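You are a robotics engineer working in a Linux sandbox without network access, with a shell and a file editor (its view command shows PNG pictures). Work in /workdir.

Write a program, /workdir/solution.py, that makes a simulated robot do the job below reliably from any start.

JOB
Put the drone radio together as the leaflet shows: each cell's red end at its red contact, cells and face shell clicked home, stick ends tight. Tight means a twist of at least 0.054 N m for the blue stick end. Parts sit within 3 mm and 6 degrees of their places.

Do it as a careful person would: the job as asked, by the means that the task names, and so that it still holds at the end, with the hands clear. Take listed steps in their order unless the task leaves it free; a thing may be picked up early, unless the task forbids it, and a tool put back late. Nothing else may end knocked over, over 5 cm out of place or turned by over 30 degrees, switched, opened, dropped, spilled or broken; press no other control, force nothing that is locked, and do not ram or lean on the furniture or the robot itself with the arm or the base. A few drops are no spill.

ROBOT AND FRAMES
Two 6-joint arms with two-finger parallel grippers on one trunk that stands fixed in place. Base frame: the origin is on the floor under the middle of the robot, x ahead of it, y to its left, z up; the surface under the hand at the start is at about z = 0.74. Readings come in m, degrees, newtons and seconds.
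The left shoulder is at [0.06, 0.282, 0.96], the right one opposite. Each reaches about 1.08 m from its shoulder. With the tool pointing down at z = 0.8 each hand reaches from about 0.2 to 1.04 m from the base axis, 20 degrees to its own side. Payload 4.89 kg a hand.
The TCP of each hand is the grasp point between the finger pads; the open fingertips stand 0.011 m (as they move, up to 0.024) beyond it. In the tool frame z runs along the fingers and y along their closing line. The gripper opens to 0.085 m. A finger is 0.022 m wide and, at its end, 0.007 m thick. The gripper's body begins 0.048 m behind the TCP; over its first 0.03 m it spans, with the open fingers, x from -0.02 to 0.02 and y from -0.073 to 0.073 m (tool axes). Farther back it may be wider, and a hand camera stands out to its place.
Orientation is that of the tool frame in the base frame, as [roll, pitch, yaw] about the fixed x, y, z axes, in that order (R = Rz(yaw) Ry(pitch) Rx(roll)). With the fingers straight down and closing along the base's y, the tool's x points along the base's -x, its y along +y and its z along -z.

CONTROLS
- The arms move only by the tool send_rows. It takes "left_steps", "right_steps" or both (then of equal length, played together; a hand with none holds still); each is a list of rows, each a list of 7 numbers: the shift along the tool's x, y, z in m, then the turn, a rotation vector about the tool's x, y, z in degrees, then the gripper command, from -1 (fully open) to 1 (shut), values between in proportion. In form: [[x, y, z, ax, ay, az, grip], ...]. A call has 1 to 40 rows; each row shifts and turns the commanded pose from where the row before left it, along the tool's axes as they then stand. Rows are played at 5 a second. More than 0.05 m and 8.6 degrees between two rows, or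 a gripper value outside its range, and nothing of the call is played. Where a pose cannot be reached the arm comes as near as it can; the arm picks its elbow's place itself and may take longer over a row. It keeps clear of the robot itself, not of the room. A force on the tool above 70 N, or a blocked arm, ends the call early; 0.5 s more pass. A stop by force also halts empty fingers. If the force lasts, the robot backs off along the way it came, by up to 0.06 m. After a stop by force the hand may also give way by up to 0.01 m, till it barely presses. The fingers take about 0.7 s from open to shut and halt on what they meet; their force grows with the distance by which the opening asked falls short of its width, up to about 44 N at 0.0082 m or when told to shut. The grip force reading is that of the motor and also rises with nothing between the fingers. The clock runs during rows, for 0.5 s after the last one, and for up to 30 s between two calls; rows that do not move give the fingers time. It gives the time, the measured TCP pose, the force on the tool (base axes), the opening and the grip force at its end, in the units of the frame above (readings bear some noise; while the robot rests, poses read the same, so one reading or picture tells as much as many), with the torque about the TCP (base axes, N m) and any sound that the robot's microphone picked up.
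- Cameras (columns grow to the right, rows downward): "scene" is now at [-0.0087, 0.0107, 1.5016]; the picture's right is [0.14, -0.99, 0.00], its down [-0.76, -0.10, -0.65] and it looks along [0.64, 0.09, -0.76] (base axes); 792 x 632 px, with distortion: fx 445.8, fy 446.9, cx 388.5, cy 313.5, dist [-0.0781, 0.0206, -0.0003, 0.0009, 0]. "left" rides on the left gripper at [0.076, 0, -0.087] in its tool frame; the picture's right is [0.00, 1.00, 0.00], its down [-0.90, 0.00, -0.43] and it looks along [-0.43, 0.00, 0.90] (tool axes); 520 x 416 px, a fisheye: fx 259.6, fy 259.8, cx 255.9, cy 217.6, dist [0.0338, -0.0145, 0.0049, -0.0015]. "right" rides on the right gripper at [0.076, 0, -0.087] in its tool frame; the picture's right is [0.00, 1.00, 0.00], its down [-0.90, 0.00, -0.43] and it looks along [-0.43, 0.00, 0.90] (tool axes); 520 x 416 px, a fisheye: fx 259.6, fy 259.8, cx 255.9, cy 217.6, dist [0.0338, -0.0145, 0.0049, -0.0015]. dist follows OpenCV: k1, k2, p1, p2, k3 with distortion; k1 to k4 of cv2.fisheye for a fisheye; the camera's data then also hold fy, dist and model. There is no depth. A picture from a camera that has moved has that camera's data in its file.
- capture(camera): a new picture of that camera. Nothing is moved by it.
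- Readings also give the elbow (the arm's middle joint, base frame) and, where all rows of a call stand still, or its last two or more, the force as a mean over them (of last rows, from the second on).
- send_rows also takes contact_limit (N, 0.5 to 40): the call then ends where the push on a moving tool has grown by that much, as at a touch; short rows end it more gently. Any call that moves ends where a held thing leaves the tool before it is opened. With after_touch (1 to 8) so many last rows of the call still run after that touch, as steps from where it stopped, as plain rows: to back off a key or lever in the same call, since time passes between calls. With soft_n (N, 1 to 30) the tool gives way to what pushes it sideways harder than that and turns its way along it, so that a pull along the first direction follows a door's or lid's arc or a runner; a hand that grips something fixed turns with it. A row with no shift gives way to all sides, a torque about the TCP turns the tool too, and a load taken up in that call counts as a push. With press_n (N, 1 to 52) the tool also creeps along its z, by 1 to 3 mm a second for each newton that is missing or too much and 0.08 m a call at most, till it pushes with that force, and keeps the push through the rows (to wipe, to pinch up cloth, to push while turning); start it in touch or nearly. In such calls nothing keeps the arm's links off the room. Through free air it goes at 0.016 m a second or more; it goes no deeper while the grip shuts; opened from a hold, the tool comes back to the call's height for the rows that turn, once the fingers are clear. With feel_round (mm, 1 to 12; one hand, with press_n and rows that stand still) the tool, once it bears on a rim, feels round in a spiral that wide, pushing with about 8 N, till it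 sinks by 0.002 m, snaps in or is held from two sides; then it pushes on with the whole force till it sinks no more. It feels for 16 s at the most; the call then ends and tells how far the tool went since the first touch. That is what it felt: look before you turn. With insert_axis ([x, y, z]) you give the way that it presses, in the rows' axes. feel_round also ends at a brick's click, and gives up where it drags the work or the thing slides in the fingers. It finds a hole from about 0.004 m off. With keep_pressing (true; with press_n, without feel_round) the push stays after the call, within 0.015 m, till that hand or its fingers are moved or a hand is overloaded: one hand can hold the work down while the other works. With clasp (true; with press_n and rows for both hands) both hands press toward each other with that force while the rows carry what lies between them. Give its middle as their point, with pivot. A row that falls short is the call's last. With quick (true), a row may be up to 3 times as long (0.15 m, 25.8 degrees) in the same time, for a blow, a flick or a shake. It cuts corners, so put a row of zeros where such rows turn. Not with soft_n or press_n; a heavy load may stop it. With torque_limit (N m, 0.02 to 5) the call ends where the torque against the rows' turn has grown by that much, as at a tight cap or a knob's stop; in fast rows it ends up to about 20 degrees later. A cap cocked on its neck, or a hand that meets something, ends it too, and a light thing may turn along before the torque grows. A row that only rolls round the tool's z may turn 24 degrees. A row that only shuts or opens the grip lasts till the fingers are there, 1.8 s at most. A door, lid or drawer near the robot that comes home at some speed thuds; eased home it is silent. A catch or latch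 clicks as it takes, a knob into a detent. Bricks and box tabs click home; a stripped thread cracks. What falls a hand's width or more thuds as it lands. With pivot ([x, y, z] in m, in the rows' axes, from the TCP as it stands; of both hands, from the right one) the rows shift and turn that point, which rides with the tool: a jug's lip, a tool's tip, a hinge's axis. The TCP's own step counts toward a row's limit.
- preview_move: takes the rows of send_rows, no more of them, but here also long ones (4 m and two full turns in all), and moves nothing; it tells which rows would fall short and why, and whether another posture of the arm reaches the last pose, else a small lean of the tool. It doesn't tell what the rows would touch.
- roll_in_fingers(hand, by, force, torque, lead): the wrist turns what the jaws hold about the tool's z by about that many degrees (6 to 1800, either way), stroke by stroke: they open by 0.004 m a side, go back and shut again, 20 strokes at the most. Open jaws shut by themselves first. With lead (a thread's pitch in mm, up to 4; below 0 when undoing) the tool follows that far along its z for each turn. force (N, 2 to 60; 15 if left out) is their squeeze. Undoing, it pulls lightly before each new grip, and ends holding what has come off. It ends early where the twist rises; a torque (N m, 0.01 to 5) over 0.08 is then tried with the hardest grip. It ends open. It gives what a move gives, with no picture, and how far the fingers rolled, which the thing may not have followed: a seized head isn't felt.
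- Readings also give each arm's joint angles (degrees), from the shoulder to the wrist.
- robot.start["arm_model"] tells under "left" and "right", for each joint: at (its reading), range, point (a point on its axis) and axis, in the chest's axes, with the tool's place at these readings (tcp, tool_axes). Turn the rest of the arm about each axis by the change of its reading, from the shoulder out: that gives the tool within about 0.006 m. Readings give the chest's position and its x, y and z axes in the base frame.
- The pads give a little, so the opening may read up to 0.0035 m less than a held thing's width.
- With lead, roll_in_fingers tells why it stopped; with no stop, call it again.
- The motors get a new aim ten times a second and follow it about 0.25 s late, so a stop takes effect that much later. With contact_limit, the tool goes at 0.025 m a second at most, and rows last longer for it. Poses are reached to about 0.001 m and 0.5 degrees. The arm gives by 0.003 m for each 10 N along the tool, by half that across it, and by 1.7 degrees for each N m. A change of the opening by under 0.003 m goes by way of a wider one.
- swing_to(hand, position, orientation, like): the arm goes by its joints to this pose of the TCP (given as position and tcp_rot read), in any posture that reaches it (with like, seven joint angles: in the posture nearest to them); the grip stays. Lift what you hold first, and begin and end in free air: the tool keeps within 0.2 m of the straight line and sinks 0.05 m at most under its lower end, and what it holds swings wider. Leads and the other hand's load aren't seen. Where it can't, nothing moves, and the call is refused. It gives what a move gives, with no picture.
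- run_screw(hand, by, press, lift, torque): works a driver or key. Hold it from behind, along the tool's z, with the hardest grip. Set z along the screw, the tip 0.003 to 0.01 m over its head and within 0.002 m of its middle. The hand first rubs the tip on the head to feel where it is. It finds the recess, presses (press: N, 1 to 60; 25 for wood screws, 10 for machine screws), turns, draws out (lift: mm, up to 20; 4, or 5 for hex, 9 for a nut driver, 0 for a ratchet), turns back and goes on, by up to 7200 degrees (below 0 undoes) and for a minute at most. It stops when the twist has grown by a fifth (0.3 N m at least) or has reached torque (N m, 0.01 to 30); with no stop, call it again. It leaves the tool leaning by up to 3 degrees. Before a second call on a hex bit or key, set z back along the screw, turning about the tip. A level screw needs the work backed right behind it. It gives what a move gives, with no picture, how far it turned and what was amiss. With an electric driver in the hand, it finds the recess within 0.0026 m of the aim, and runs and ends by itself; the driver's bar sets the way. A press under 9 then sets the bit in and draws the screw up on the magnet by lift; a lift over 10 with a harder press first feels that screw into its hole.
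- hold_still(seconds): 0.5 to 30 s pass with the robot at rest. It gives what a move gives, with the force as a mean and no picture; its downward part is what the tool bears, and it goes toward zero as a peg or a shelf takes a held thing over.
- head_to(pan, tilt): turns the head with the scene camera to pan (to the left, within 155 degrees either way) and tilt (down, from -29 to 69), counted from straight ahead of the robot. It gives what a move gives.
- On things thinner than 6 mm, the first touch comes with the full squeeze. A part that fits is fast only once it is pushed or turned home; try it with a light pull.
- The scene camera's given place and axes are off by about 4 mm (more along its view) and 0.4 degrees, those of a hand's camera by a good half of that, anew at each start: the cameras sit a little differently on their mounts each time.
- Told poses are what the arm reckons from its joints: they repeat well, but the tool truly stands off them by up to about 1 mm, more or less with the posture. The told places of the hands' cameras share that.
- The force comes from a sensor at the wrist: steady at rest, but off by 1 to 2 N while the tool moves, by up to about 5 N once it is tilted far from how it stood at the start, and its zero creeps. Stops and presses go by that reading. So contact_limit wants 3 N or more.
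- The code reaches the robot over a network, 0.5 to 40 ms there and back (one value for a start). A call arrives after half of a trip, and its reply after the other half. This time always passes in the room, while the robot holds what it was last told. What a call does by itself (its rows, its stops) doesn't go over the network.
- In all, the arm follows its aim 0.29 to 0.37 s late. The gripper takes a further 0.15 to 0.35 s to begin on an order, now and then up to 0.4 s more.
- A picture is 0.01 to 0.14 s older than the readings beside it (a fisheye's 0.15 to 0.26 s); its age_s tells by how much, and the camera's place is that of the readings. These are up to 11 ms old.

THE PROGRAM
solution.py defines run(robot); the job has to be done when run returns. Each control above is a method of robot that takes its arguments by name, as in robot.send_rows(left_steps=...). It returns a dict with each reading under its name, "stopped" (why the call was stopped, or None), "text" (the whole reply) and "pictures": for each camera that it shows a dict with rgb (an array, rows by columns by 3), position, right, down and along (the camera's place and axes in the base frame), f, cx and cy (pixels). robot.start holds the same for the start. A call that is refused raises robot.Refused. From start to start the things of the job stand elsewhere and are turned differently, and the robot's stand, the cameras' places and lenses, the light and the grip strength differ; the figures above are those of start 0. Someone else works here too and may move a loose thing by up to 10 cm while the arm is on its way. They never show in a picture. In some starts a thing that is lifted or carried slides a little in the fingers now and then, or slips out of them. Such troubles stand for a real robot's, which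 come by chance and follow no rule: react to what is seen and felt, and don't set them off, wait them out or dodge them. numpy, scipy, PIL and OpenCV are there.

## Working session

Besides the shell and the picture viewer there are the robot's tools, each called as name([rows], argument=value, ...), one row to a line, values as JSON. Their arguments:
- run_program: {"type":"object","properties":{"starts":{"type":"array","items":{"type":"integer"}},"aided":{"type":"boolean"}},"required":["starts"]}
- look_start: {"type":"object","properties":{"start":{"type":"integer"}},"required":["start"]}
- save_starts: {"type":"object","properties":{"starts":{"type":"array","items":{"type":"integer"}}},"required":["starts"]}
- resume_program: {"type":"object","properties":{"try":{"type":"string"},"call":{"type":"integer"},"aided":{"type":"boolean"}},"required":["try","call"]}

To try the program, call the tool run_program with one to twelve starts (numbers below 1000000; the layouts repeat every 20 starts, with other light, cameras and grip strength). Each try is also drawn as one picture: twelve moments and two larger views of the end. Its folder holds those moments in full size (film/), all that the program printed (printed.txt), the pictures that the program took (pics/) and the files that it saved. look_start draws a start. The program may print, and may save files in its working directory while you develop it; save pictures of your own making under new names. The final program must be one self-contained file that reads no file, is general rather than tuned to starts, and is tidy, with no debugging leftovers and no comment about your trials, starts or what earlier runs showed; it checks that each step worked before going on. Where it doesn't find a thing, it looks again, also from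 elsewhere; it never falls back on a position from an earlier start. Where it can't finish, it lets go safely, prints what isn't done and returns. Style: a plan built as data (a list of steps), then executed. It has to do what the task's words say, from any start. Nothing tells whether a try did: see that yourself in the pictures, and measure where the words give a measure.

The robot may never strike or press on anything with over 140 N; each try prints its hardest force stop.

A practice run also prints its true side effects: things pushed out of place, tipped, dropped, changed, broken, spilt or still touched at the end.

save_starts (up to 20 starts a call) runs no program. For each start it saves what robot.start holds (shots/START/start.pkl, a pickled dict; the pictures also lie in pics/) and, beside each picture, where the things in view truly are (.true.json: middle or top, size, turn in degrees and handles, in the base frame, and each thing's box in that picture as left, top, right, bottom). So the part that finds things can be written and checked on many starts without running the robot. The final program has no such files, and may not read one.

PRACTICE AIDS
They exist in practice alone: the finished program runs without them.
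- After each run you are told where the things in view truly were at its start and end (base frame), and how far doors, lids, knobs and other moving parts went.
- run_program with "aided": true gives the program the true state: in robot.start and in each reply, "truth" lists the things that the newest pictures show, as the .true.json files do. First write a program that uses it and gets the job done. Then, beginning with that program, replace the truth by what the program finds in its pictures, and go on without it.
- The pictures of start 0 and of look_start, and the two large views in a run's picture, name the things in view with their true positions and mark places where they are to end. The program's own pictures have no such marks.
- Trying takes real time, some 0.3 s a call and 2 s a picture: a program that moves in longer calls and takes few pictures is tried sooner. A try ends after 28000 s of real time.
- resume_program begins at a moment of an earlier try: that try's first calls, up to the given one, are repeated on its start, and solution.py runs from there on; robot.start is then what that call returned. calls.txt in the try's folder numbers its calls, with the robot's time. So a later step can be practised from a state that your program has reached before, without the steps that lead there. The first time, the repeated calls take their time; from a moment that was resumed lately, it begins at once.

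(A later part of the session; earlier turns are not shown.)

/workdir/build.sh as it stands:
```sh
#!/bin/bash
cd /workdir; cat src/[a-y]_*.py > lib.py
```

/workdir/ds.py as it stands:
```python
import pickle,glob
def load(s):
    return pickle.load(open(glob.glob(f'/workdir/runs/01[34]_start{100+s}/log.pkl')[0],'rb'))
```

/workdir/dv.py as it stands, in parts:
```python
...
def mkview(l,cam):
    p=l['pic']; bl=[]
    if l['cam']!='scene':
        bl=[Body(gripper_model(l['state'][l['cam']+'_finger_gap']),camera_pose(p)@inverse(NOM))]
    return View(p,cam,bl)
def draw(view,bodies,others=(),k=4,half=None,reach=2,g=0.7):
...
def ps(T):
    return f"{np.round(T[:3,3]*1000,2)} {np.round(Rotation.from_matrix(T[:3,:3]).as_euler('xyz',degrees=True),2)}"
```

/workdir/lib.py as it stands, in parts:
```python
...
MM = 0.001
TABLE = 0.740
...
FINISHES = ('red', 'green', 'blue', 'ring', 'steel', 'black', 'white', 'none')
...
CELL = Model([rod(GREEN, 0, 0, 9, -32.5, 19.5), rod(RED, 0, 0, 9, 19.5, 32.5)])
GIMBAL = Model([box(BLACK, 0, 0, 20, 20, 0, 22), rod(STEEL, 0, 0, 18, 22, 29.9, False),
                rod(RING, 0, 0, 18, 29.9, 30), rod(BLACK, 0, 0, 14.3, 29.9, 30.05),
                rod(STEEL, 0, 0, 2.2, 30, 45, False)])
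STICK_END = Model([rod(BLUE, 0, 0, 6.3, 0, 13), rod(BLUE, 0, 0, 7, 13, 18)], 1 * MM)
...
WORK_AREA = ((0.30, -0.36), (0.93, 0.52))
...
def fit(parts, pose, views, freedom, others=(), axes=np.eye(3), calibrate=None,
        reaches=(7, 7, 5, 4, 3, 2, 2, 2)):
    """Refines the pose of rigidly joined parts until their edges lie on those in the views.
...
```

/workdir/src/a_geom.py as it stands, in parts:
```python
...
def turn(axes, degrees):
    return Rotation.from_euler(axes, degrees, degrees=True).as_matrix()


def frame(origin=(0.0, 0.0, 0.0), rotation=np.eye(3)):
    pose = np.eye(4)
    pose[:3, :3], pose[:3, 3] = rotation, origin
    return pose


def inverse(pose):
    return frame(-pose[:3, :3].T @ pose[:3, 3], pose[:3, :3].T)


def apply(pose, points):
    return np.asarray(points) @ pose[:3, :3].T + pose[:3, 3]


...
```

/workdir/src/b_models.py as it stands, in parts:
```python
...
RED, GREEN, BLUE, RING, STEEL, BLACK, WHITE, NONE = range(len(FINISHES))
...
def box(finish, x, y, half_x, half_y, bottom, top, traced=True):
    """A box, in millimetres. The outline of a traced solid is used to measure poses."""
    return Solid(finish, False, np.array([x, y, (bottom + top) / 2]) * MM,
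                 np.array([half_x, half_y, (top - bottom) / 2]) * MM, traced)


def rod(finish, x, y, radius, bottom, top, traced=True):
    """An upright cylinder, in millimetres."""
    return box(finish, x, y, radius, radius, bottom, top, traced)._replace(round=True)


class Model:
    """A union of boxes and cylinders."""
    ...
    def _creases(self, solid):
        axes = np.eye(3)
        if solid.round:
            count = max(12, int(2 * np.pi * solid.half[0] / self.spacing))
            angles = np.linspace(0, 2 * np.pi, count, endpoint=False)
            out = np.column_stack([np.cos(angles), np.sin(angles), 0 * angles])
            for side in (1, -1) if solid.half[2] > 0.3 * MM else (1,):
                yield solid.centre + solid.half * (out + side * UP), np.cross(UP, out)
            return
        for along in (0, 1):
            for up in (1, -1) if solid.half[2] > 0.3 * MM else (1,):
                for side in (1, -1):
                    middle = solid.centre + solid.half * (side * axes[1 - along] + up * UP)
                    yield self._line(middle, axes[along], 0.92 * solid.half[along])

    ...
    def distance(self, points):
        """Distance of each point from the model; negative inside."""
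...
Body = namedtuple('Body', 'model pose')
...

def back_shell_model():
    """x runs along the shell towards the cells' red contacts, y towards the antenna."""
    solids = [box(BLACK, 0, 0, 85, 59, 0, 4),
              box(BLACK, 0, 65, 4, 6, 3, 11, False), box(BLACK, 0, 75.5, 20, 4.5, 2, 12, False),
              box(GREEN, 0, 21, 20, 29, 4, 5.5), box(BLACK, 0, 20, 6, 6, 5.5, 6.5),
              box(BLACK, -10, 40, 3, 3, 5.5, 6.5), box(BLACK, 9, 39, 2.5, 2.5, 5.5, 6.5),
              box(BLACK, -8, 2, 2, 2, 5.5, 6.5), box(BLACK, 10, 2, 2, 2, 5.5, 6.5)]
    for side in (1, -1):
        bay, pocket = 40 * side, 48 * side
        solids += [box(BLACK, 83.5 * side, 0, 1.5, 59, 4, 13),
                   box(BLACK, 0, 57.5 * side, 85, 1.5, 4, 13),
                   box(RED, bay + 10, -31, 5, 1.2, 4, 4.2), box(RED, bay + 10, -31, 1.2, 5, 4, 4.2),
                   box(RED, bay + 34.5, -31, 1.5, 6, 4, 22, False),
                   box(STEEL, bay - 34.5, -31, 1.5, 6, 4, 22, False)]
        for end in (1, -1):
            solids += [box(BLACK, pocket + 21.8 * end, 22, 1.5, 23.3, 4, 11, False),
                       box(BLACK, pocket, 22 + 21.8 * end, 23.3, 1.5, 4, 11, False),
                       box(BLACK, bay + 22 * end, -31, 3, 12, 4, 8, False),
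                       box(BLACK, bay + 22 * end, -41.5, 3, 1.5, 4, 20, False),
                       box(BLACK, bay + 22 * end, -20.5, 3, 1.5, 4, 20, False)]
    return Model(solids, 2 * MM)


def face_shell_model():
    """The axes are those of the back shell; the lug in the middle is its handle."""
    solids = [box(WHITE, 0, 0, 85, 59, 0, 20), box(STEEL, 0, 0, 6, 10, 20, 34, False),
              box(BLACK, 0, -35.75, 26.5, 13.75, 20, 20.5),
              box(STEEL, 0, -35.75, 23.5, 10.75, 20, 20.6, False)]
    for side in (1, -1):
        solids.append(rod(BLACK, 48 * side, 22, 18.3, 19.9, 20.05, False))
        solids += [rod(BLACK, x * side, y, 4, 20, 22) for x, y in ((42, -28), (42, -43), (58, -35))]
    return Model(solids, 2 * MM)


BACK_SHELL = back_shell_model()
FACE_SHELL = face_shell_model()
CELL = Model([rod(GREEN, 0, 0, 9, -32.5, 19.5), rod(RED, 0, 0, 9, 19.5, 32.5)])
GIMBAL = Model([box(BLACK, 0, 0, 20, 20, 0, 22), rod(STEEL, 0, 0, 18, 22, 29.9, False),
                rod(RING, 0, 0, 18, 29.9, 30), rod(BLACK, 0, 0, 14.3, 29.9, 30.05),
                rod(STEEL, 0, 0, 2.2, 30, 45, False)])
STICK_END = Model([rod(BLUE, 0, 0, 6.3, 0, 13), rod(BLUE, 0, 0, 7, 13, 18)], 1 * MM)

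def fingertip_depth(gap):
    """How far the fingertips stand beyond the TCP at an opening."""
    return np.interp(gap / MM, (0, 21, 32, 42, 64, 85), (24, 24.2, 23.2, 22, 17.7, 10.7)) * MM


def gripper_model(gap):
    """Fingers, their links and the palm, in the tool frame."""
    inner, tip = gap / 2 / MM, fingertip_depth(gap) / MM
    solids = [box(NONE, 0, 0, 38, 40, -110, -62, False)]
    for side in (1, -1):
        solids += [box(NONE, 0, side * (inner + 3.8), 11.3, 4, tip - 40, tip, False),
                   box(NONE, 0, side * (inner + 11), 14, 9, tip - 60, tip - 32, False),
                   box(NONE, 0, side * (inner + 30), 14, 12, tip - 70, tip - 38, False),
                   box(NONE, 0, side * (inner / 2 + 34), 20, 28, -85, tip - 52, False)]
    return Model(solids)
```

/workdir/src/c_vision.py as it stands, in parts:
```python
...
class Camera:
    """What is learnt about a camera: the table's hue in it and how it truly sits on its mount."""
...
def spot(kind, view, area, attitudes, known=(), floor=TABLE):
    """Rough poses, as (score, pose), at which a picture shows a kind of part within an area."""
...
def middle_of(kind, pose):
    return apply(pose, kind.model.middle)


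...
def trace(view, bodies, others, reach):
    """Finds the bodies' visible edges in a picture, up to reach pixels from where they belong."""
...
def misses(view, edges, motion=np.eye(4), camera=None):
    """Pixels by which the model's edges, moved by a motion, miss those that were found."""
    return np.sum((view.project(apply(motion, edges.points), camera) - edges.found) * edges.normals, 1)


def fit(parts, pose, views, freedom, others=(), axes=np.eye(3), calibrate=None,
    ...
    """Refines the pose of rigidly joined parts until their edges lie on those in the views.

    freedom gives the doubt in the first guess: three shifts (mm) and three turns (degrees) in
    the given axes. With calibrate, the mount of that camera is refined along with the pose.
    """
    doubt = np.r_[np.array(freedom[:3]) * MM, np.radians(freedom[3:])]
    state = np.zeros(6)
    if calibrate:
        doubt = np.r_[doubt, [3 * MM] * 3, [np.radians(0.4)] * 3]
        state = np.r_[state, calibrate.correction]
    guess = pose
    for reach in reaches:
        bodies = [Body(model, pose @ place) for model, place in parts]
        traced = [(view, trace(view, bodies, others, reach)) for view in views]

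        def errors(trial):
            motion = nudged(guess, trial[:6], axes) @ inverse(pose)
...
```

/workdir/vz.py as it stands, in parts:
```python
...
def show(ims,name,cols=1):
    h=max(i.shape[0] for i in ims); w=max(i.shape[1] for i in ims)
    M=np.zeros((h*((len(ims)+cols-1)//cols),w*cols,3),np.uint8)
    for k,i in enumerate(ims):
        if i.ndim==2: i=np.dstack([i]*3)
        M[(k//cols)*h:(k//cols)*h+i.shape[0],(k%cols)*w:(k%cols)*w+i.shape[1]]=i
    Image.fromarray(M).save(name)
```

View /workdir/v/a.png

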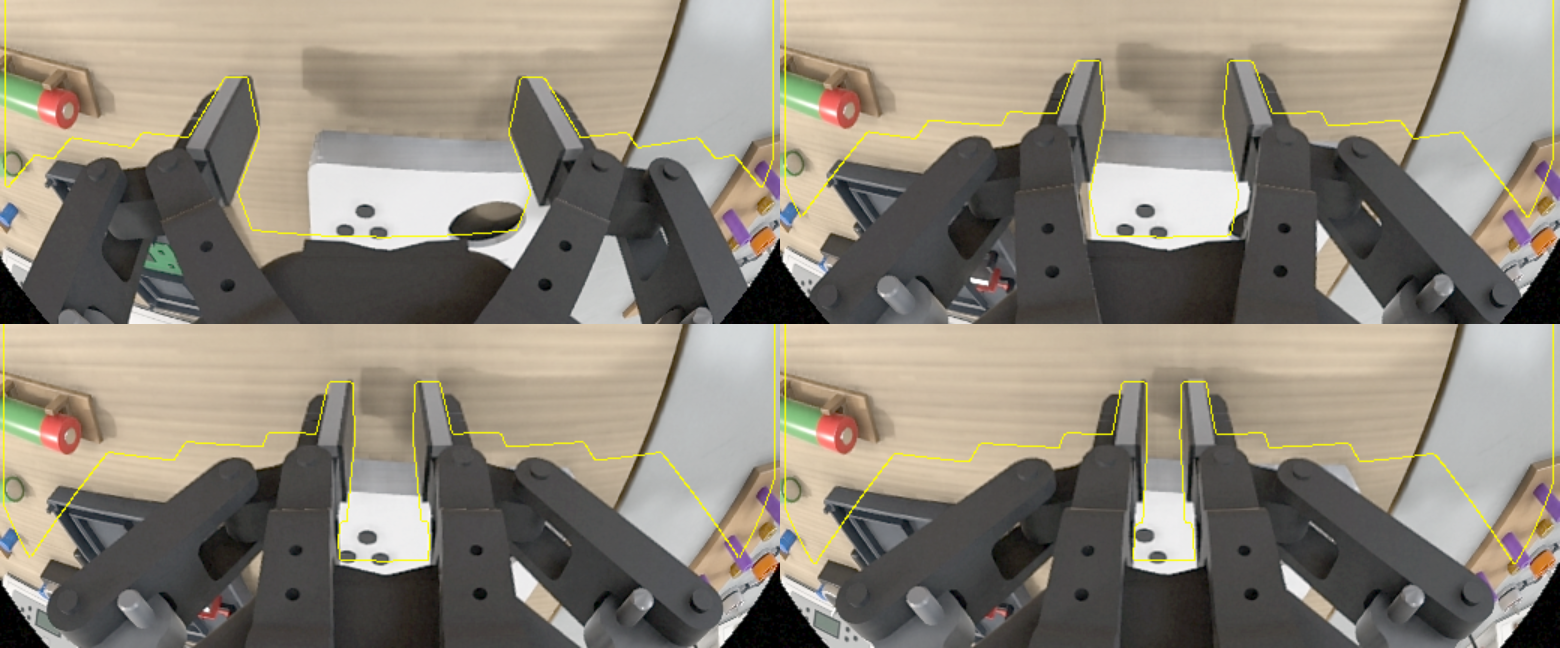

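```bash
cd /workdir && python3 - <<'E'
import re
s=open('src/b_models.py').read()
s=s.replace("""                   box(NONE, 0, side * (inner + 11), 14, 9, tip - 60, tip - 32, False),
                   box(NONE, 0, side * (inner + 30), 14, 12, tip - 70, tip - 38, False),
                   box(NONE, 0, side * (inner / 2 + 34), 20, 28, -85, tip - 52, False)]""","""                   box(NONE, 0, side * (inner + 11), 7, 4, tip - 40, tip - 11, False),
                   box(NONE, 0, side * (inner + 11), 14, 9, tip - 60, tip - 36, False),
                   box(NONE, 0, side * (inner + 28), 14, 10, tip - 70, tip - 42, False),
                   box(NONE, 0, side * (inner / 4 + 40), 20, 24, -85, tip - 60, False)]""")
open('src/b_models.py','w').write(s)
E
./build.sh; cat > cal0.py <<'E'
from dv import *
import time
L=pickle.load(open('runs/003_start0/log.pkl','rb')); cam=Camera()
V=[mkview(l,cam) for l in L[:28]]
I=np.eye(4)
E
python3 - <<'E'
from cal0 import *
t=time.time()
f=fit([(FACE_SHELL,I)],frame((0.624,0.272,TABLE),turn('z',-5)),V[:8],(10,10,0.05,0.05,0.05,5),calibrate=cam); print(ps(f.pose),f[1:],cam.correction[:3]*1000,np.degrees(cam.correction[3:]),time.time()-t)
F=f.pose
b=fit([(BACK_SHELL,I)],frame((0.66117,0.10447,TABLE),turn('z',-177.28)),V[8:16],(10,10,0.05,0.05,0.05,5)); print(ps(b.pose),b[1:])
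show([draw(V[i],[Body(FACE_SHELL,F)],k=3,half=130) for i in (0,1)]+[draw(V[i],[Body(BACK_SHELL,b.pose)],k=3,half=130) for i in (8,9)],'v/a.png',2)
c2=Camera(cam.hue,cam.correction.copy()); V2=[mkview(l,c2) for l in L[8:16]]
b=fit([(BACK_SHELL,I)],b.pose,V2,(10,10,0.05,0.05,0.05,5),calibrate=c2); print(ps(b.pose),b[1:],c2.correction[:3]*1000,np.degrees(c2.correction[3:]))
m=np.load('m0.npy'); print(m[:3]*1000,np.degrees(m[3:]))
E
```

```text
[623.86 271.86 740.07] [ 0.05  0.04 -5.73] (np.float64(0.9869126145717001), np.float64(3048.5730664119815)) [ 0.01  2.04 -2.93] [-0.19  0.12  0.1 ] 0.47562551498413086
[661.03 104.53 740.16] [  -0.09    0.   -177.63] (np.float64(0.8284304735546508), np.float64(2657.60495916332))
[661.05 104.43 740.18] [  -0.19   -0.01 -177.49] (np.float64(0.8573104925405026), np.float64(2754.538612532635)) [-0.74  1.54 -3.08] [-0.28  0.32  0.03]
[-0.82  2.05 -2.5 ] [-0.13  0.35 -0.15]
```

View /workdir/v/a.png

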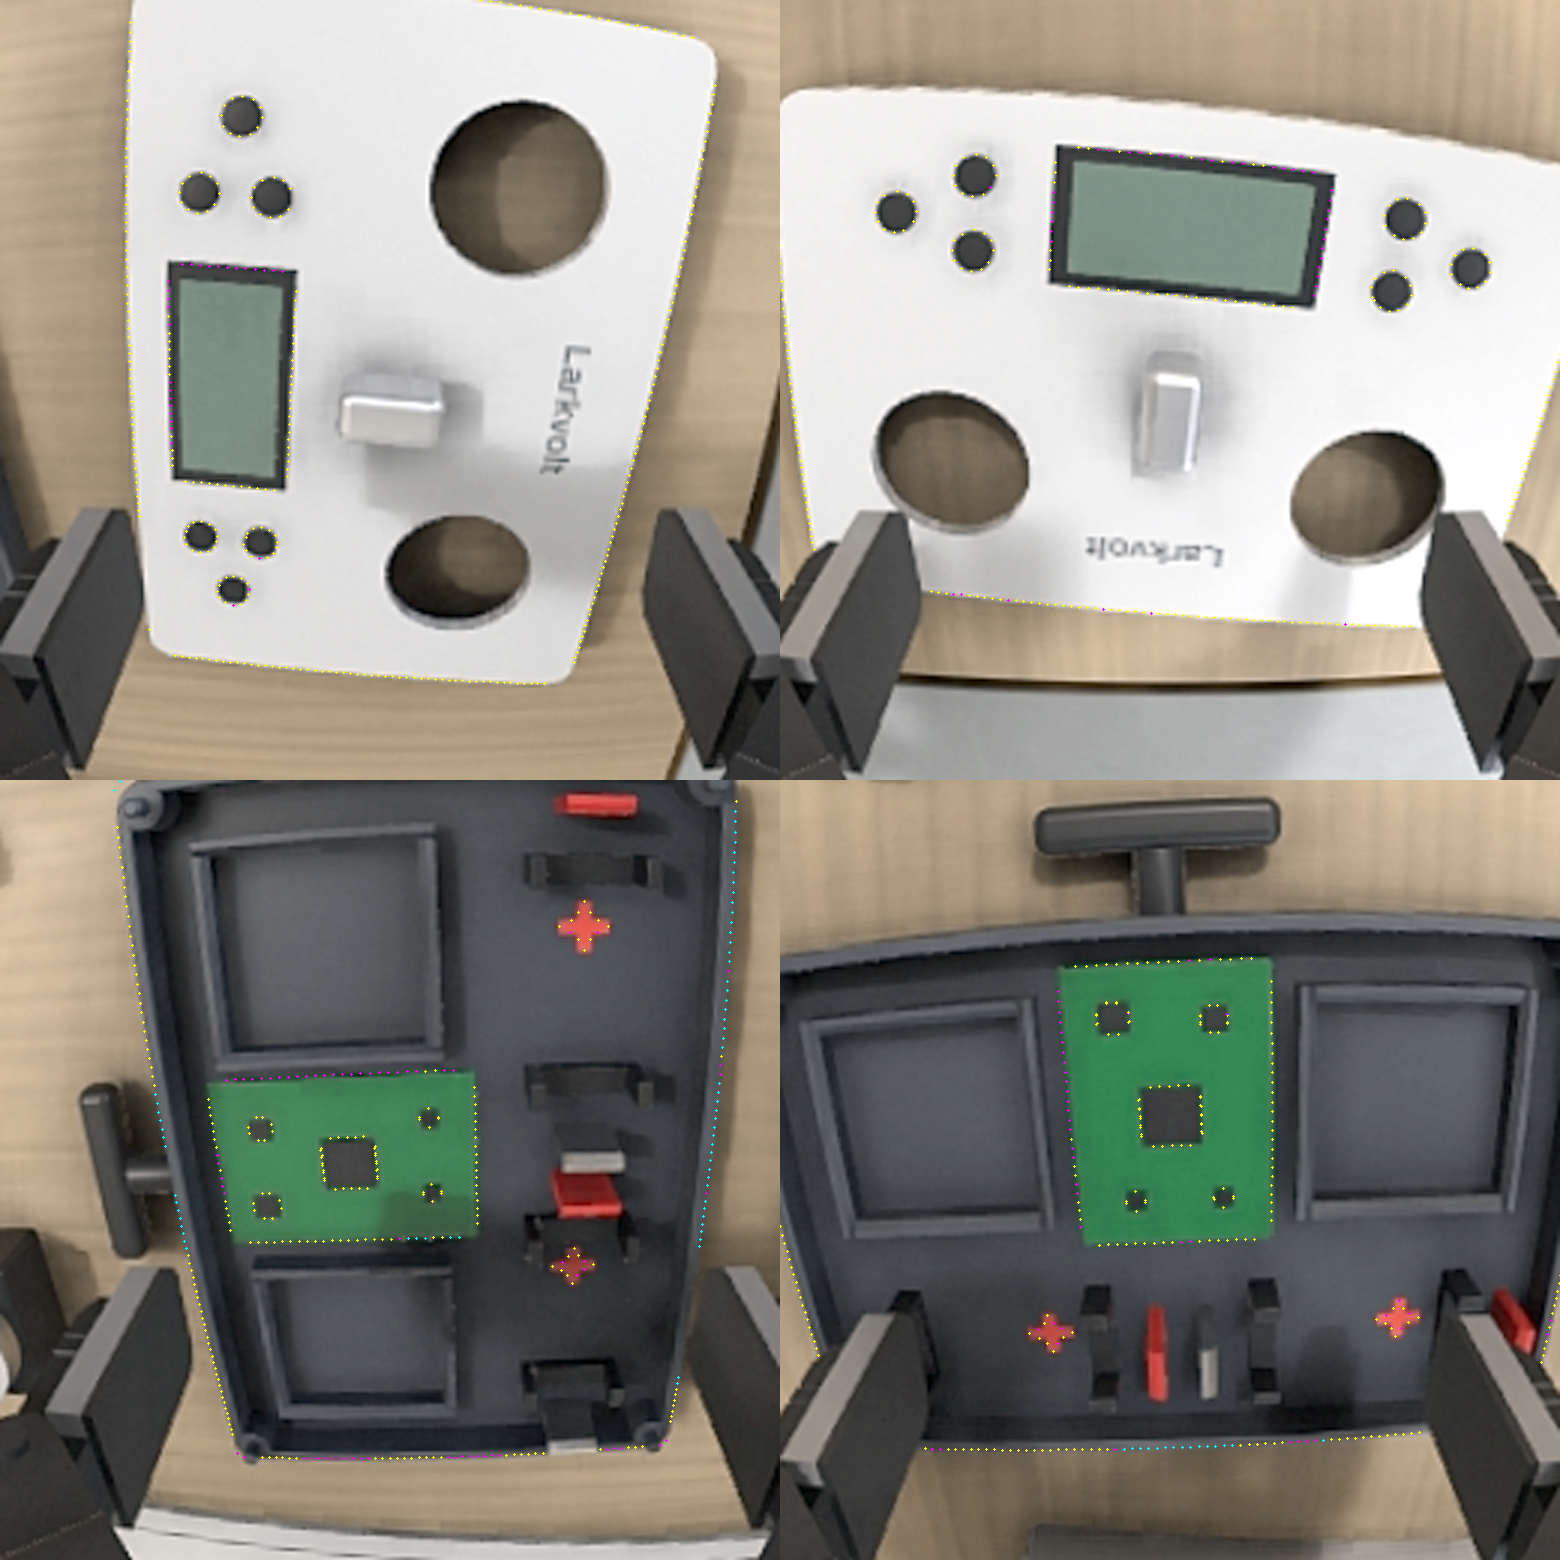

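```bash
cd /workdir && cat > shape.py <<'E'
from dv import *
from ds import load
I=np.eye(4)
def truthpose(l,name,near=None):
    near=l['state'][l['cam']+'_position'] if near is None else near
    t=min([t for t in l['truth'] if t['name']==name],key=lambda t:np.hypot(*(np.array(t['centre'][:2])-near[:2])))
    R=turn('z',t['yaw']); c=np.array(t['centre'])
    if name=='radio back shell': return frame([*(c-R@[0,0.0105,0])[:2],TABLE],R)
    if name=='lithium cell':
        tl=t['tilt'] if t['tilt']<45 else abs(t['tilt']-90)
        return frame(c,R@turn('y',90))
    return frame([c[0],c[1],t['foot_top_z'][0]],R)
def shape(model,items,label=''):
    rows={}
    for v,T in items:
        e=trace(v,[Body(model,T)],(),2)
        if not len(e.points): continue
        m=misses(v,e); P=apply(inverse(T),e.points)
        d=np.array([np.abs(Model([s]).distance(P))+(0 if s.traced else 1) if s.traced else np.ones(len(P)) for s in model.solids])
        top=np.array([np.minimum(np.abs(P[:,2]-s.centre[2]-s.half[2]),np.abs(P[:,2]-s.centre[2]+s.half[2])+1e-6) for s in model.solids])
        own=(d*100+np.minimum(top,1e-3)).argmin(0)
        G=np.column_stack([(misses(v,e,frame(T[:3,k]*1e-5))-m)/1e-5*MM for k in range(3)])
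        for k in set(own):
            s=model.solids[k]; i=(own==k)&(e.weights>0.5)&(np.abs(m)<1.5); q=(P[i]-s.centre)/s.half; g=G[i]
            if s.round: hx=g[:,0]*q[:,0]+g[:,1]*q[:,1]; hy=0*hx
            else: hx=g[:,0]*q[:,0]; hy=g[:,1]*q[:,1]
            J=np.column_stack([g[:,0],g[:,1],hx,hy,g[:,2]*(q[:,2]<-0.99),g[:,2]*(q[:,2]>0.99)])
            rows.setdefault(k,[]).append(np.c_[J,m[i]])
    print(label)
    for k in sorted(rows):
        A=np.concatenate(rows[k]); J,m=A[:,:-1],A[:,-1]; w=np.ones(len(m))
        for _ in range(5):
            x=-np.linalg.solve(J.T@(w[:,None]*J)+np.eye(6)*1,J.T@(w*m)); w=1/(1+((m+J@x)/0.3)**2)
        s=model.solids[k]; cur=np.r_[s.centre[:2],s.half[:2],s.centre[2]-s.half[2],s.centre[2]+s.half[2]]/MM
        print(k,FINISHES[s.finish],len(m),cur,'->',x,'rms %.2f %.2f'%(np.median(np.abs(m)),np.median(np.abs(m+J@x))))
def calibrated(s):
    L=load(s); cam=Camera(); mkview(L[3],cam)
    B=[l for l in L if l['tag']=='radio back shell']; V=[mkview(l,cam) for l in B]
    f=fit([(BACK_SHELL,I)],truthpose(B[0],'radio back shell'),V,(10,10,0.02,0.02,0.02,5),calibrate=cam,reaches=(9,9,7,5,4,3,2,2,2))
    return L,cam,V,f
if __name__=='__main__':
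    back=[];face=[];gim=[];cell=[];end=[]
    for s in range(20):
        L,cam,V,f=calibrated(s); back+=[(v,f.pose) for v in V]
        T=truthpose([l for l in L if l['tag']=='radio back shell'][0],'radio back shell')
        print(s,ps(inverse(T)@f.pose),round(f.quality,2),cam.correction[:3]*1000,np.degrees(cam.correction[3:]))
        for name,model,out,fr in (('radio face shell',FACE_SHELL,face,(10,10,.02,.02,.02,5)),('stick gimbal',GIMBAL,gim,(10,10,.02,.02,.02,5)),('blue stick end',STICK_END,end,(10,10,.02,.02,.02,.01)),('lithium cell',CELL,cell,(10,10,5,10,10,10))):
            B=[l for l in L if l['tag']==name]
            for a,b in zip(B[::2],B[1::2]):
                V=[mkview(a,cam),mkview(b,cam)]; g=fit([(model,I)],truthpose(a,name),V,fr)
                if g.quality>0.6: out+=[(v,g.pose) for v in V]
    for m,it,n in ((BACK_SHELL,back,'back'),(FACE_SHELL,face,'face'),(GIMBAL,gim,'gimbal'),(CELL,cell,'cell'),(STICK_END,end,'end')): shape(m,it,n+str(len(it)))
E
time python3 shape.py
```

```text
0 [-0.45  0.5  -0.  ] [-0.   0.  -0.1] 0.83 [-0.04  0.08 -0.16] [ 0.09  0.28 -0.33]
1 [ 0.88 -0.4   0.  ] [ 0.    0.   -0.15] 0.88 [-0.63 -2.79  0.44] [-0.43  0.04 -0.  ]
2 [ 0.29  0.29 -0.  ] [-0.    0.   -0.16] 0.93 [ 3.06  0.34 -0.27] [-0.18 -0.11  0.31]
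3 [-0.5  -0.51 -0.  ] [ 0.    0.   -0.32] 0.79 [ 0.22 -0.45 -3.35] [-0.5   0.21  0.42]
4 [-0.05 -0.38  0.  ] [0.   0.   0.43] 0.83 [ 1.97 -0.38  6.72] [-0.34  0.16 -0.1 ]
5 [-0.02  0.46  0.  ] [-0.    0.   -0.43] 0.92 [ 0.86 -1.93  0.71] [-0.2   0.15  0.17]
6 [ 0.5 -0.6 -0. ] [ 0.   -0.   -0.05] 0.91 [-0.5   3.15  1.56] [-0.08 -0.3   0.26]
7 [-0.07  0.11  0.  ] [-0.    0.    0.09] 0.94 [-1.45  0.41  0.99] [-0.15  0.06  0.  ]
8 [ 0.09 -0.16 -0.  ] [-0.   -0.   -0.43] 0.88 [-1.01 -0.19 -1.28] [-0.7  -0.12  0.15]
9 [0.21 0.35 0.  ] [-0.    0.   -0.09] 0.94 [-0.05 -3.34  2.46] [-0.32 -0.12 -0.29]
10 [0.23 0.48 0.  ] [0.   0.   0.15] 0.9 [ 0.74 -1.03  3.67] [-0.47 -0.14 -0.26]
11 [0.46 0.07 0.  ] [-0.   -0.   -0.16] 0.92 [ 0.43 -0.43  2.49] [-0.09  0.23  0.13]
12 [-0.6   0.59  0.  ] [ 0.   -0.   -0.24] 0.93 [0.03 0.18 1.37] [-0.34 -0.16  0.31]
13 [-0.17 -0.33  0.  ] [-0.   -0.   -0.18] 0.87 [ 1.63 -0.64  2.45] [-0.14 -0.11  0.08]
14 [0.44 0.11 0.  ] [0.   0.   0.05] 0.89 [0.26 2.51 1.13] [-0.24  0.08  0.17]
15 [ 0.07 -0.66 -0.  ] [-0.    0.   -0.17] 0.87 [ 0.6  -1.35 -3.24] [-0.27 -0.19 -0.09]
16 [ 0.61 -0.72  0.  ] [-0.   -0.    0.28] 0.85 [2.68 0.65 1.81] [-0.12  0.01 -0.14]
17 [-0.07  0.35 -0.  ] [0.   0.   0.03] 0.78 [ 0.59  1.04 -7.46] [-0.36 -0.09  0.16]
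18 [-0.54  0.52 -0.  ] [ 0.    0.   -0.22] 0.9 [ 1.12  0.47 -3.53] [-0.35  0.27 -0.36]
19 [-0.23  0.88  0.  ] [0.   0.   0.37] 0.79 [ 0.43 -1.44  3.62] [-0.66  0.05 -0.08]
back80
0 black 2218 [ 0.  0. 85. 59.  0.  4.] -> [ 0.02 -0.01 -0.53  0.    0.12  0.62] rms 0.28 0.13
3 green 7464 [ 0.  21.  20.  29.   4.   5.5] -> [ 0.01 -0.03 -0.13 -0.08 -0.   -0.11] rms 0.19 0.15
4 black 1140 [ 0.  20.   6.   6.   5.5  6.5] -> [ 0.03 -0.01 -0.02 -0.03 -0.   -0.3 ] rms 0.14 0.11
5 black 448 [-10.   40.    3.    3.    5.5   6.5] -> [ 0.03  0.   -0.01  0.01 -0.   -0.37] rms 0.16 0.11
6 black 446 [ 9.  39.   2.5  2.5  5.5  6.5] -> [ 0.03  0.   -0.02  0.01 -0.   -0.33] rms 0.16 0.11
7 black 232 [-8.   2.   2.   2.   5.5  6.5] -> [-0.01 -0.02  0.   -0.03 -0.   -0.29] rms 0.14 0.11
8 black 224 [10.   2.   2.   2.   5.5  6.5] -> [ 0.02 -0.03 -0.   -0.01 -0.   -0.29] rms 0.15 0.12
9 black 3885 [83.5  0.   1.5 59.   4.  13. ] -> [ 0.01  0.27  0.01 -0.6  -0.    0.  ] rms 0.13 0.13
10 black 3846 [ 0.  57.5 85.   1.5  4.  13. ] -> [ 0.13  0.   -0.72  0.   -0.    0.12] rms 0.14 0.13
11 red 467 [ 50.  -31.    5.    1.2   4.    4.2] -> [ 0.02 -0.05  0.25  0.49 -0.   -0.24] rms 0.52 0.15
12 red 470 [ 50.  -31.    1.2   5.    4.    4.2] -> [ 0.03 -0.04  0.51  0.23 -0.   -0.24] rms 0.55 0.16
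25 black 3149 [-83.5   0.    1.5  59.    4.   13. ] -> [ 0.    0.07 -0.   -0.58 -0.    0.14] rms 0.15 0.14
26 black 3799 [  0.  -57.5  85.    1.5   4.   13. ] -> [-0.26 -0.01 -0.9   0.01 -0.   -0.05] rms 0.12 0.12
27 red 470 [-30.  -31.    5.    1.2   4.    4.2] -> [-0.03 -0.06  0.25  0.46 -0.   -0.32] rms 0.51 0.14
28 red 476 [-30.  -31.    1.2   5.    4.    4.2] -> [-0.   -0.07  0.48  0.24 -0.   -0.29] rms 0.52 0.16
face40
0 white 9274 [ 0.  0. 85. 59.  0. 20.] -> [0.01 0.06 0.   0.04 0.6  0.24] rms 0.19 0.17
2 black 2575 [  0.   -35.75  26.5   13.75  20.    20.5 ] -> [ 0.   -0.21  0.28  0.04 -0.   -0.35] rms 0.26 0.14
5 black 268 [ 42. -28.   4.   4.  20.  22.] -> [-0.01  0.06 -0.11 -0.   -0.   -0.41] rms 0.32 0.13
6 black 271 [ 42. -43.   4.   4.  20.  22.] -> [-0.03  0.08 -0.1  -0.   -0.   -0.41] rms 0.31 0.12
7 black 272 [ 58. -35.   4.   4.  20.  22.] -> [-0.05  0.07 -0.08 -0.   -0.   -0.35] rms 0.29 0.12
9 black 291 [-42. -28.   4.   4.  20.  22.] -> [ 0.02  0.02 -0.11 -0.   -0.   -0.41] rms 0.31 0.16
10 black 295 [-42. -43.   4.   4.  20.  22.] -> [ 0.03  0.04 -0.1  -0.   -0.   -0.42] rms 0.30 0.14
11 black 290 [-58. -35.   4.   4.  20.  22.] -> [ 0.03  0.04 -0.09 -0.   -0.   -0.42] rms 0.28 0.15
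gimbal78
0 black 4025 [ 0.  0. 20. 20.  0. 22.] -> [ 0.    0.   -0.11 -0.11  0.67 -0.97] rms 0.43 0.20
2 ring 4809 [ 0.   0.  18.  18.  29.9 30. ] -> [ 0.    0.01  0.15 -0.   -0.   -0.17] rms 0.24 0.20
3 black 4566 [ 0.    0.   14.3  14.3  29.9  30.05] -> [ 0.01  0.    0.07 -0.   -0.    0.17] rms 0.19 0.16
cell80
0 green 3111 [  0.    0.    9.    9.  -32.5  19.5] -> [-0.6  -0.04 -0.5  -0.    0.03  0.01] rms 0.13 0.14
1 red 1006 [ 0.   0.   9.   9.  19.5 32.5] -> [-0.74 -0.02 -0.29 -0.   -0.   -0.2 ] rms 0.28 0.20
end80
0 blue 1148 [ 0.   0.   6.3  6.3  0.  13. ] -> [ 0.03  0.   -0.39 -0.    0.51 -0.  ] rms 0.68 0.15
1 blue 2443 [ 0.  0.  7.  7. 13. 18.] -> [-0.    0.   -0.14 -0.    2.25 -0.31] rms 0.29 0.11
real	0m30.466s
user	0m25.826s
sys	0m4.818s
```

```bash
cd /workdir && python3 - <<'E'
s=open('src/b_models.py').read()
a=s.index('def back_shell_model'); b=s.index('def fingertip_depth')
s=s[:a]+'''def back_shell_model():
    """x runs along the shell towards the cells' red contacts, y towards the antenna."""
    solids = [box(BLACK, 0, 0, 84.6, 58.6, 0, 3.7, False), box(GREEN, 0, 21, 19.9, 28.9, 3.7, 5.4),
              box(BLACK, 0, 65, 4, 6, 3, 11, False), box(BLACK, 0, 75.5, 20, 4.5, 2, 12, False)]
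    solids += [box(BLACK, x, y, half, half, 5.4, 6.2) for x, y, half in
               ((0, 20, 6), (-10, 40, 3), (9, 39, 2.5), (-8, 2, 2), (10, 2, 2))]
    for side in (1, -1):
        bay, pocket = 40 * side, 48 * side
        solids += [box(BLACK, 83.5 * side, 0, 1.5, 58.5, 3.7, 13),
                   box(BLACK, 0, 57.5 * side, 84.5, 1.5, 3.7, 13),
                   box(RED, bay + 10, -31, 5.2, 1.7, 3.7, 3.9),
                   box(RED, bay + 10, -31, 1.7, 5.2, 3.7, 3.9),
                   box(RED, bay + 34.5, -31, 1.5, 6, 3.7, 22, False),
                   box(STEEL, bay - 34.5, -31, 1.5, 6, 3.7, 22, False)]
        for end in (1, -1):
            solids += [box(BLACK, pocket + 21.8 * end, 22, 1.5, 23.3, 3.7, 11, False),
                       box(BLACK, pocket, 22 + 21.8 * end, 23.3, 1.5, 3.7, 11, False),
                       box(BLACK, bay + 22 * end, -31, 2.5, 12, 3.7, 8, False),
                       box(BLACK, bay + 22 * end, -41.5, 2.5, 1.5, 3.7, 20, False),
                       box(BLACK, bay + 22 * end, -20.5, 2.5, 1.5, 3.7, 20, False)]
    return Model(solids, 2 * MM)


def face_shell_model():
    """The axes are those of the back shell; the lug in the middle is its handle."""
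    solids = [box(WHITE, 0, 0, 85, 59, 0.5, 20), box(STEEL, 0, 0, 6, 10, 20, 34, False),
              box(BLACK, 0, -36, 26.8, 13.8, 20, 20.1),
              box(STEEL, 0, -36, 23.5, 10.7, 20, 20.2, False)]
    for side in (1, -1):
        solids.append(rod(BLACK, 48 * side, 22, 18.3, 20, 20.05, False))
        solids += [rod(BLACK, x * side, y, 3.9, 20, 21.4) for x, y in ((42, -28), (42, -43), (58, -35))]
    return Model(solids, 2 * MM)


BACK_SHELL = back_shell_model()
FACE_SHELL = face_shell_model()
CELL = Model([rod(GREEN, 0, 0, 8.6, -32.5, 19.5), rod(RED, 0, 0, 8.7, 19.5, 32.3)])
GIMBAL = Model([box(BLACK, 0, 0, 19.9, 19.9, 0.6, 21.1), rod(STEEL, 0, 0, 18, 21.1, 29.7, False),
                rod(RING, 0, 0, 18.1, 29.7, 29.9), rod(BLACK, 0, 0, 14.35, 29.9, 30.15),
                rod(STEEL, 0, 0, 2.2, 30, 45, False)])
STICK_END = Model([rod(BLUE, 0, 0, 5.9, 0.4, 15), rod(BLUE, 0, 0, 6.85, 15, 17.7)], 1 * MM)


'''+s[b:]
s=s.replace("""        for along in (0, 1):
            for up in""","""        for along in np.flatnonzero(solid.half[:2] > 0.9 * self.spacing):
            for up in""")
open('src/b_models.py','w').write(s)
s=open('src/c_vision.py').read()
s=s.replace("[3 * MM] * 3, [np.radians","[3 * MM, 3 * MM, 6 * MM], [np.radians")
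open('src/c_vision.py','w').write(s)
E
./build.sh; python3 shape.py | cut -c1-150 | awk 'NR<=20{printf "%s %s %s %s %s %s %s|", $(NF-6),$(NF-5),$(NF-4),$(NF-3),$(NF-2),$(NF-1),$NF; if(NR%2==0)print ""; next}{print}'
```

```text
[-0.15 0.01 -0.11] [ 0.08 0.31 -0.34]|0.9 [-0.64 -2.83 0.51] [-0.43 0.05 -0.04]|
[ 2.53 0.68 -0.18] [-0.08 0.05 0.15]|[ 0.3 -0.55 -3.28] [-0.51 0.19 0.41]|
[ 2.04 -0.53 6.78] [-0.37 0.14 -0.11]|[ 0.89 -2.02 0.75] [-0.22 0.14 0.19]|
0.92 [-0.49 3.04 1.62] [-0.1 -0.31 0.26]|[-1.41 0.34 1.03] [-0.16 0.04 -0. ]|
0.89 [-0.9 -0.24 -1.24] [-0.71 -0.15 0.14]|0.95 [-0.67 -2.88 2.55] [-0.19 0.07 -0.53]|
[ 0.79 -1.02 3.72] [-0.45 -0.15 -0.27]|[ 0.5 -0.53 2.55] [-0.11 0.21 0.13]|
0.93 [-0.09 0.16 1.42] [-0.33 -0.13 0.25]|[ 1.77 -0.69 2.55] [-0.14 -0.15 0.09]|
[0.33 2.45 1.17] [-0.25 0.06 0.2 ]|0.6 -1.36 -3.22] [-0.26 -0.19 -0.1 ]|
0.38 1.9 ] [-0.18 -0.02 -0.2 ]|[ 0.64 0.99 -7.39] [-0.36 -0.1 0.18]|
1.11 0.5 -3.48] [-0.34 0.28 -0.4 ]|0.56 -1.44 3.73] [-0.65 0.02 -0.1 ]|
back80
1 green 9380 [ 0.  21.  19.9 28.9  3.7  5.4] -> [ 0.01 -0.03 -0.05  0.    0.67 -0.04] rms 0.17 0.14
4 black 1213 [ 0.  20.   6.   6.   5.4  6.2] -> [ 0.02  0.   -0.01 -0.01 -0.   -0.14] rms 0.11 0.10
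5 black 479 [-10.   40.    3.    3.    5.4   6.2] -> [ 0.03  0.01 -0.01  0.02 -0.   -0.16] rms 0.12 0.11
6 black 482 [ 9.  39.   2.5  2.5  5.4  6.2] -> [ 0.03  0.01 -0.01  0.03 -0.   -0.15] rms 0.12 0.12
7 black 247 [-8.   2.   2.   2.   5.4  6.2] -> [-0.02 -0.02  0.01 -0.01 -0.   -0.13] rms 0.13 0.12
8 black 246 [10.   2.   2.   2.   5.4  6.2] -> [ 0.02 -0.02  0.01  0.01 -0.   -0.11] rms 0.13 0.13
9 black 3743 [83.5  0.   1.5 58.5  3.7 13. ] -> [ 0.01  0.    0.01 -0.   -0.   -0.06] rms 0.13 0.13
10 black 3717 [ 0.  57.5 84.5  1.5  3.7 13. ] -> [-0.    0.    0.    0.   -0.    0.06] rms 0.13 0.13
11 red 312 [ 50.  -31.    5.2   1.7   3.7   3.9] -> [-0.   -0.05  0.   -0.   -0.   -0.01] rms 0.16 0.16
12 red 314 [ 50.  -31.    1.7   5.2   3.7   3.9] -> [ 0.04  0.    0.01  0.   -0.   -0.01] rms 0.16 0.18
25 black 3036 [-83.5   0.    1.5  58.5   3.7  13. ] -> [-0.01 -0.    0.01  0.   -0.    0.04] rms 0.15 0.14
26 black 4005 [  0.  -57.5  84.5   1.5   3.7  13. ] -> [-0.   -0.02  0.    0.02 -1.28 -0.12] rms 0.12 0.11
27 red 314 [-30.  -31.    5.2   1.7   3.7   3.9] -> [-0.   -0.06  0.   -0.03 -0.   -0.13] rms 0.16 0.15
28 red 316 [-30.  -31.    1.7   5.2   3.7   3.9] -> [-0.01  0.   -0.01 -0.   -0.   -0.05] rms 0.15 0.16
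face40
0 white 9604 [ 0.   0.  85.  59.   0.5 20. ] -> [0.   0.02 0.04 0.08 0.29 0.09] rms 0.16 0.16
2 black 2790 [  0.  -36.   26.8  13.8  20.   20.1] -> [-0.   -0.04 -0.    0.01 -0.   -0.14] rms 0.14 0.12
5 black 279 [ 42.  -28.    3.9   3.9  20.   21.4] -> [ 0.02 -0.04  0.03 -0.   -0.   -0.09] rms 0.13 0.13
6 black 279 [ 42.  -43.    3.9   3.9  20.   21.4] -> [-0.01 -0.03  0.04 -0.   -0.   -0.06] rms 0.14 0.13
7 black 277 [ 58.  -35.    3.9   3.9  20.   21.4] -> [-0.02 -0.03  0.04 -0.   -0.    0.01] rms 0.15 0.12
9 black 302 [-42.  -28.    3.9   3.9  20.   21.4] -> [-0.01 -0.05  0.01 -0.   -0.   -0.04] rms 0.16 0.15
10 black 309 [-42.  -43.    3.9   3.9  20.   21.4] -> [ 0.   -0.05  0.02 -0.   -0.   -0.06] rms 0.15 0.14
11 black 304 [-58.  -35.    3.9   3.9  20.   21.4] -> [-0.01 -0.03  0.02 -0.   -0.   -0.03] rms 0.15 0.14
gimbal78
0 black 3861 [ 0.   0.  19.9 19.9  0.6 21.1] -> [ 0.   -0.01 -0.05 -0.05  0.18 -0.14] rms 0.19 0.16
2 ring 4906 [ 0.   0.  18.1 18.1 29.7 29.9] -> [ 0.   -0.    0.04 -0.   -0.   -0.03] rms 0.19 0.18
3 black 4657 [ 0.    0.   14.35 14.35 29.9  30.15] -> [ 0.   -0.    0.01 -0.   -0.    0.11] rms 0.16 0.15
cell80
0 green 1931 [  0.    0.    8.6   8.6 -32.5  19.5] -> [-0.37 -0.04 -0.24 -0.    0.07  0.  ] rms 0.12 0.11
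1 red 2110 [ 0.   0.   8.7  8.7 19.5 32.3] -> [-0.39 -0.05 -0.34 -0.   -0.   -0.01] rms 0.14 0.13
end80
0 blue 1098 [ 0.   0.   5.9  5.9  0.4 15. ] -> [ 0.02 -0.    0.04 -0.    0.14 -0.  ] rms 0.13 0.13
1 blue 2387 [ 0.    0.    6.85  6.85 15.   17.7 ] -> [-0.01  0.    0.02 -0.    0.84 -0.11] rms 0.12 0.12
```

```bash
cd /workdir && cat > src/d_kinds.py <<'E'
@dataclass(eq=False)
class Kind:
    """A kind of part: how it looks, how it lies and how it is taken."""
    name: str
    model: Model
    shades: tuple       # the shades that tell it from other things
    grain: float        # resolution of the search for it
    level: float        # height of its telling features when it rests
    attitudes: list     # the ways in which it normally rests
    freedom: tuple      # doubt in a pose found by that search, see fit()


def headings(step, span=360, lean=0):
    return [turn('yz', (lean, heading)) for heading in np.arange(0, span, step)]


BACK = Kind('back shell', BACK_SHELL, (BLACK, GREEN), 3 * MM, 7 * MM, headings(10),
            (10, 10, 0.02, 0.02, 0.02, 6))
FACE = Kind('face shell', FACE_SHELL, (WHITE, BLACK), 3 * MM, 20 * MM, headings(10),
            (10, 10, 0.02, 0.02, 0.02, 6))
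CELLS = Kind('cell', CELL, (GREEN, RED), 2 * MM, 9 * MM, headings(15, lean=90),
             (8, 8, 8, 10, 10, 10))
GIMBALS = Kind('gimbal', GIMBAL, (BLACK, WHITE), 1.5 * MM, 26 * MM, headings(15, 90),
               (8, 8, 0.02, 0.02, 0.02, 10))
ENDS = Kind('stick end', STICK_END, (BLUE,), 1.5 * MM, 10 * MM, headings(360),
            (8, 8, 5, 0.02, 0.02, 0.02))


E
./build.sh; cat > t_search.py <<'E'
from dv import *
from ds import load
import sys,time
from multiprocessing import Pool
NAMES={'radio back shell':BACK,'radio face shell':FACE,'lithium cell':CELLS,'stick gimbal':GIMBALS,'blue stick end':ENDS}
I=np.eye(4)
def one(s):
    cv2.setNumThreads(1)
    L=load(s); cams={c:Camera() for c in('left','right','scene')}; mkview(L[3],cams['left'])
    T={}
    for l in L:
        for t in l['truth']: T[(t['name'],round(t['centre'][0],2),round(t['centre'][1],2))]=t
    out=[]
    for vi in (1,0,3):
        v=mkview(L[vi],cams[L[vi]['cam']])
        for nm,k in NAMES.items():
            t0=time.time(); S=spot(k,v,WORK_AREA,k.attitudes); dt=time.time()-t0
            tr=np.array([t['centre'] for kk,t in T.items() if kk[0]==nm])
            for sc,p in S[:6]:
                d=np.hypot(*(tr[:,:2]-middle_of(k,p)[:2]).T).min()
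                f=fit([(k.model,I)],p,[v],k.freedom,reaches=(4,3,2,2))
                d2=np.hypot(*(tr[:,:2]-middle_of(k,f.pose)[:2]).T).min()
                out.append((s,vi,k.name,sc,d,f.quality,f.support,d2,*middle_of(k,p)[:2],dt))
    return out
if __name__=='__main__':
    with Pool(2) as P: R=sum(P.map(one,range(20)),[])
    pickle.dump(R,open('/tmp/search.pkl','wb'))
    for vi in (1,0,3):
        for k in NAMES.values():
            r=[x for x in R if x[1]==vi and x[2]==k.name]; tp=[x for x in r if x[4]<0.022]; fp=[x for x in r if x[4]>=0.022]
            print(vi,k.name,len(tp),'t%.1f'%np.mean([x[-1] for x in r]),'tp',np.percentile([x[3] for x in tp],[0,10,50]),'q',np.percentile([x[5] for x in tp],[0,10,50]),'err',np.percentile([x[7]*1000 for x in tp],[50,100]),'| fp',len(fp),[(x[0],round(float(x[3]),2),round(float(x[5]),2)) for x in sorted(fp,key=lambda x:-x[3])[:3]])
E
export OMP_NUM_THREADS=1 OPENBLAS_NUM_THREADS=1; time python3 t_search.py
```

```text
Still running in the background as job /tmp/bash_jobs.1000/7e0e9ac8da91 (pid 2654).
```

```bash
cd /workdir && top -bn1 | head -12; export OMP_NUM_THREADS=1 OPENBLAS_NUM_THREADS=1; timeout 250 python3 - <<'E'
from t_search import *
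L=load(0); cam=Camera(); v=mkview(L[3],cam)
for nm,k in NAMES.items():
    t0=time.time(); S=spot(k,v,WORK_AREA,k.attitudes); print(nm,time.time()-t0,[(round(float(s),2),middle_of(k,p)[:2]) for s,p in S[:4]],flush=True)
E
```

```text
top - 21:02:24 up  1:15,  0 users,  load average: 1.51, 1.64, 0.97
Tasks: 86 total, 2 running, 84 sleep, 0 d-sleep, 0 stopped, 0 zombie
%Cpu(s): 51.2 us,  0.0 sy,  0.0 ni, 48.8 id,  0.0 wa,  0.0 hi,  0.0 si,  0.0 st 
MiB Mem :   3984.7 total,   3255.8 free,    491.1 used,    459.1 buff/cache     
MiB Swap:      0.0 total,      0.0 free,      0.0 used.   3493.6 avail Mem 

  PID USER      PR  NI    VIRT    RES    SHR S  %CPU  %MEM     TIME+ COMMAND
 2661 agent     20   0  437396 102412  23200 R  98.4   2.5   9:41.86 python3.13
    1 root      10 -10   65640  13196   9976 S   0.0   0.3   0:20.23 process_a+
    2 root      20   0       0      0      0 S   0.0   0.0   0:00.00 kthreadd
    3 root      20   0       0      0      0 S   0.0   0.0   0:00.00 pool_work+
    4 root       0 -20       0      0      0 I   0.0   0.0   0:00.00 kworker/R+
radio back shell 15.316375494003296 [(0.88, array([0.66, 0.09])), (0.3, array([0.7 , 0.09])), (0.24, array([0.53, 0.07])), (0.21, array([0.66, 0.04]))]
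radio face shell 11.846158504486084 [(0.56, array([0.62, 0.27])), (0.38, array([0.63, 0.32])), (0.33, array([0.6 , 0.25])), (0.31, array([ 0.85, -0.01]))]
lithium cell 1.6599676609039307 [(0.86, array([ 0.6 , -0.04])), (0.84, array([0.52, 0.07])), (0.5, array([0.67, 0.11])), (0.46, array([0.52, 0.12]))]
stick gimbal 2.3471291065216064 [(0.8, array([ 0.69, -0.23])), (0.79, array([ 0.71, -0.02])), (0.32, array([0.85, 0.01])), (0.3, array([0.87, 0.06]))]
blue stick end 0.1302049160003662 [(0.69, array([ 0.57, -0.32])), (0.62, array([ 0.9 , -0.11])), (0.56, array([ 0.67, -0.08]))]
```

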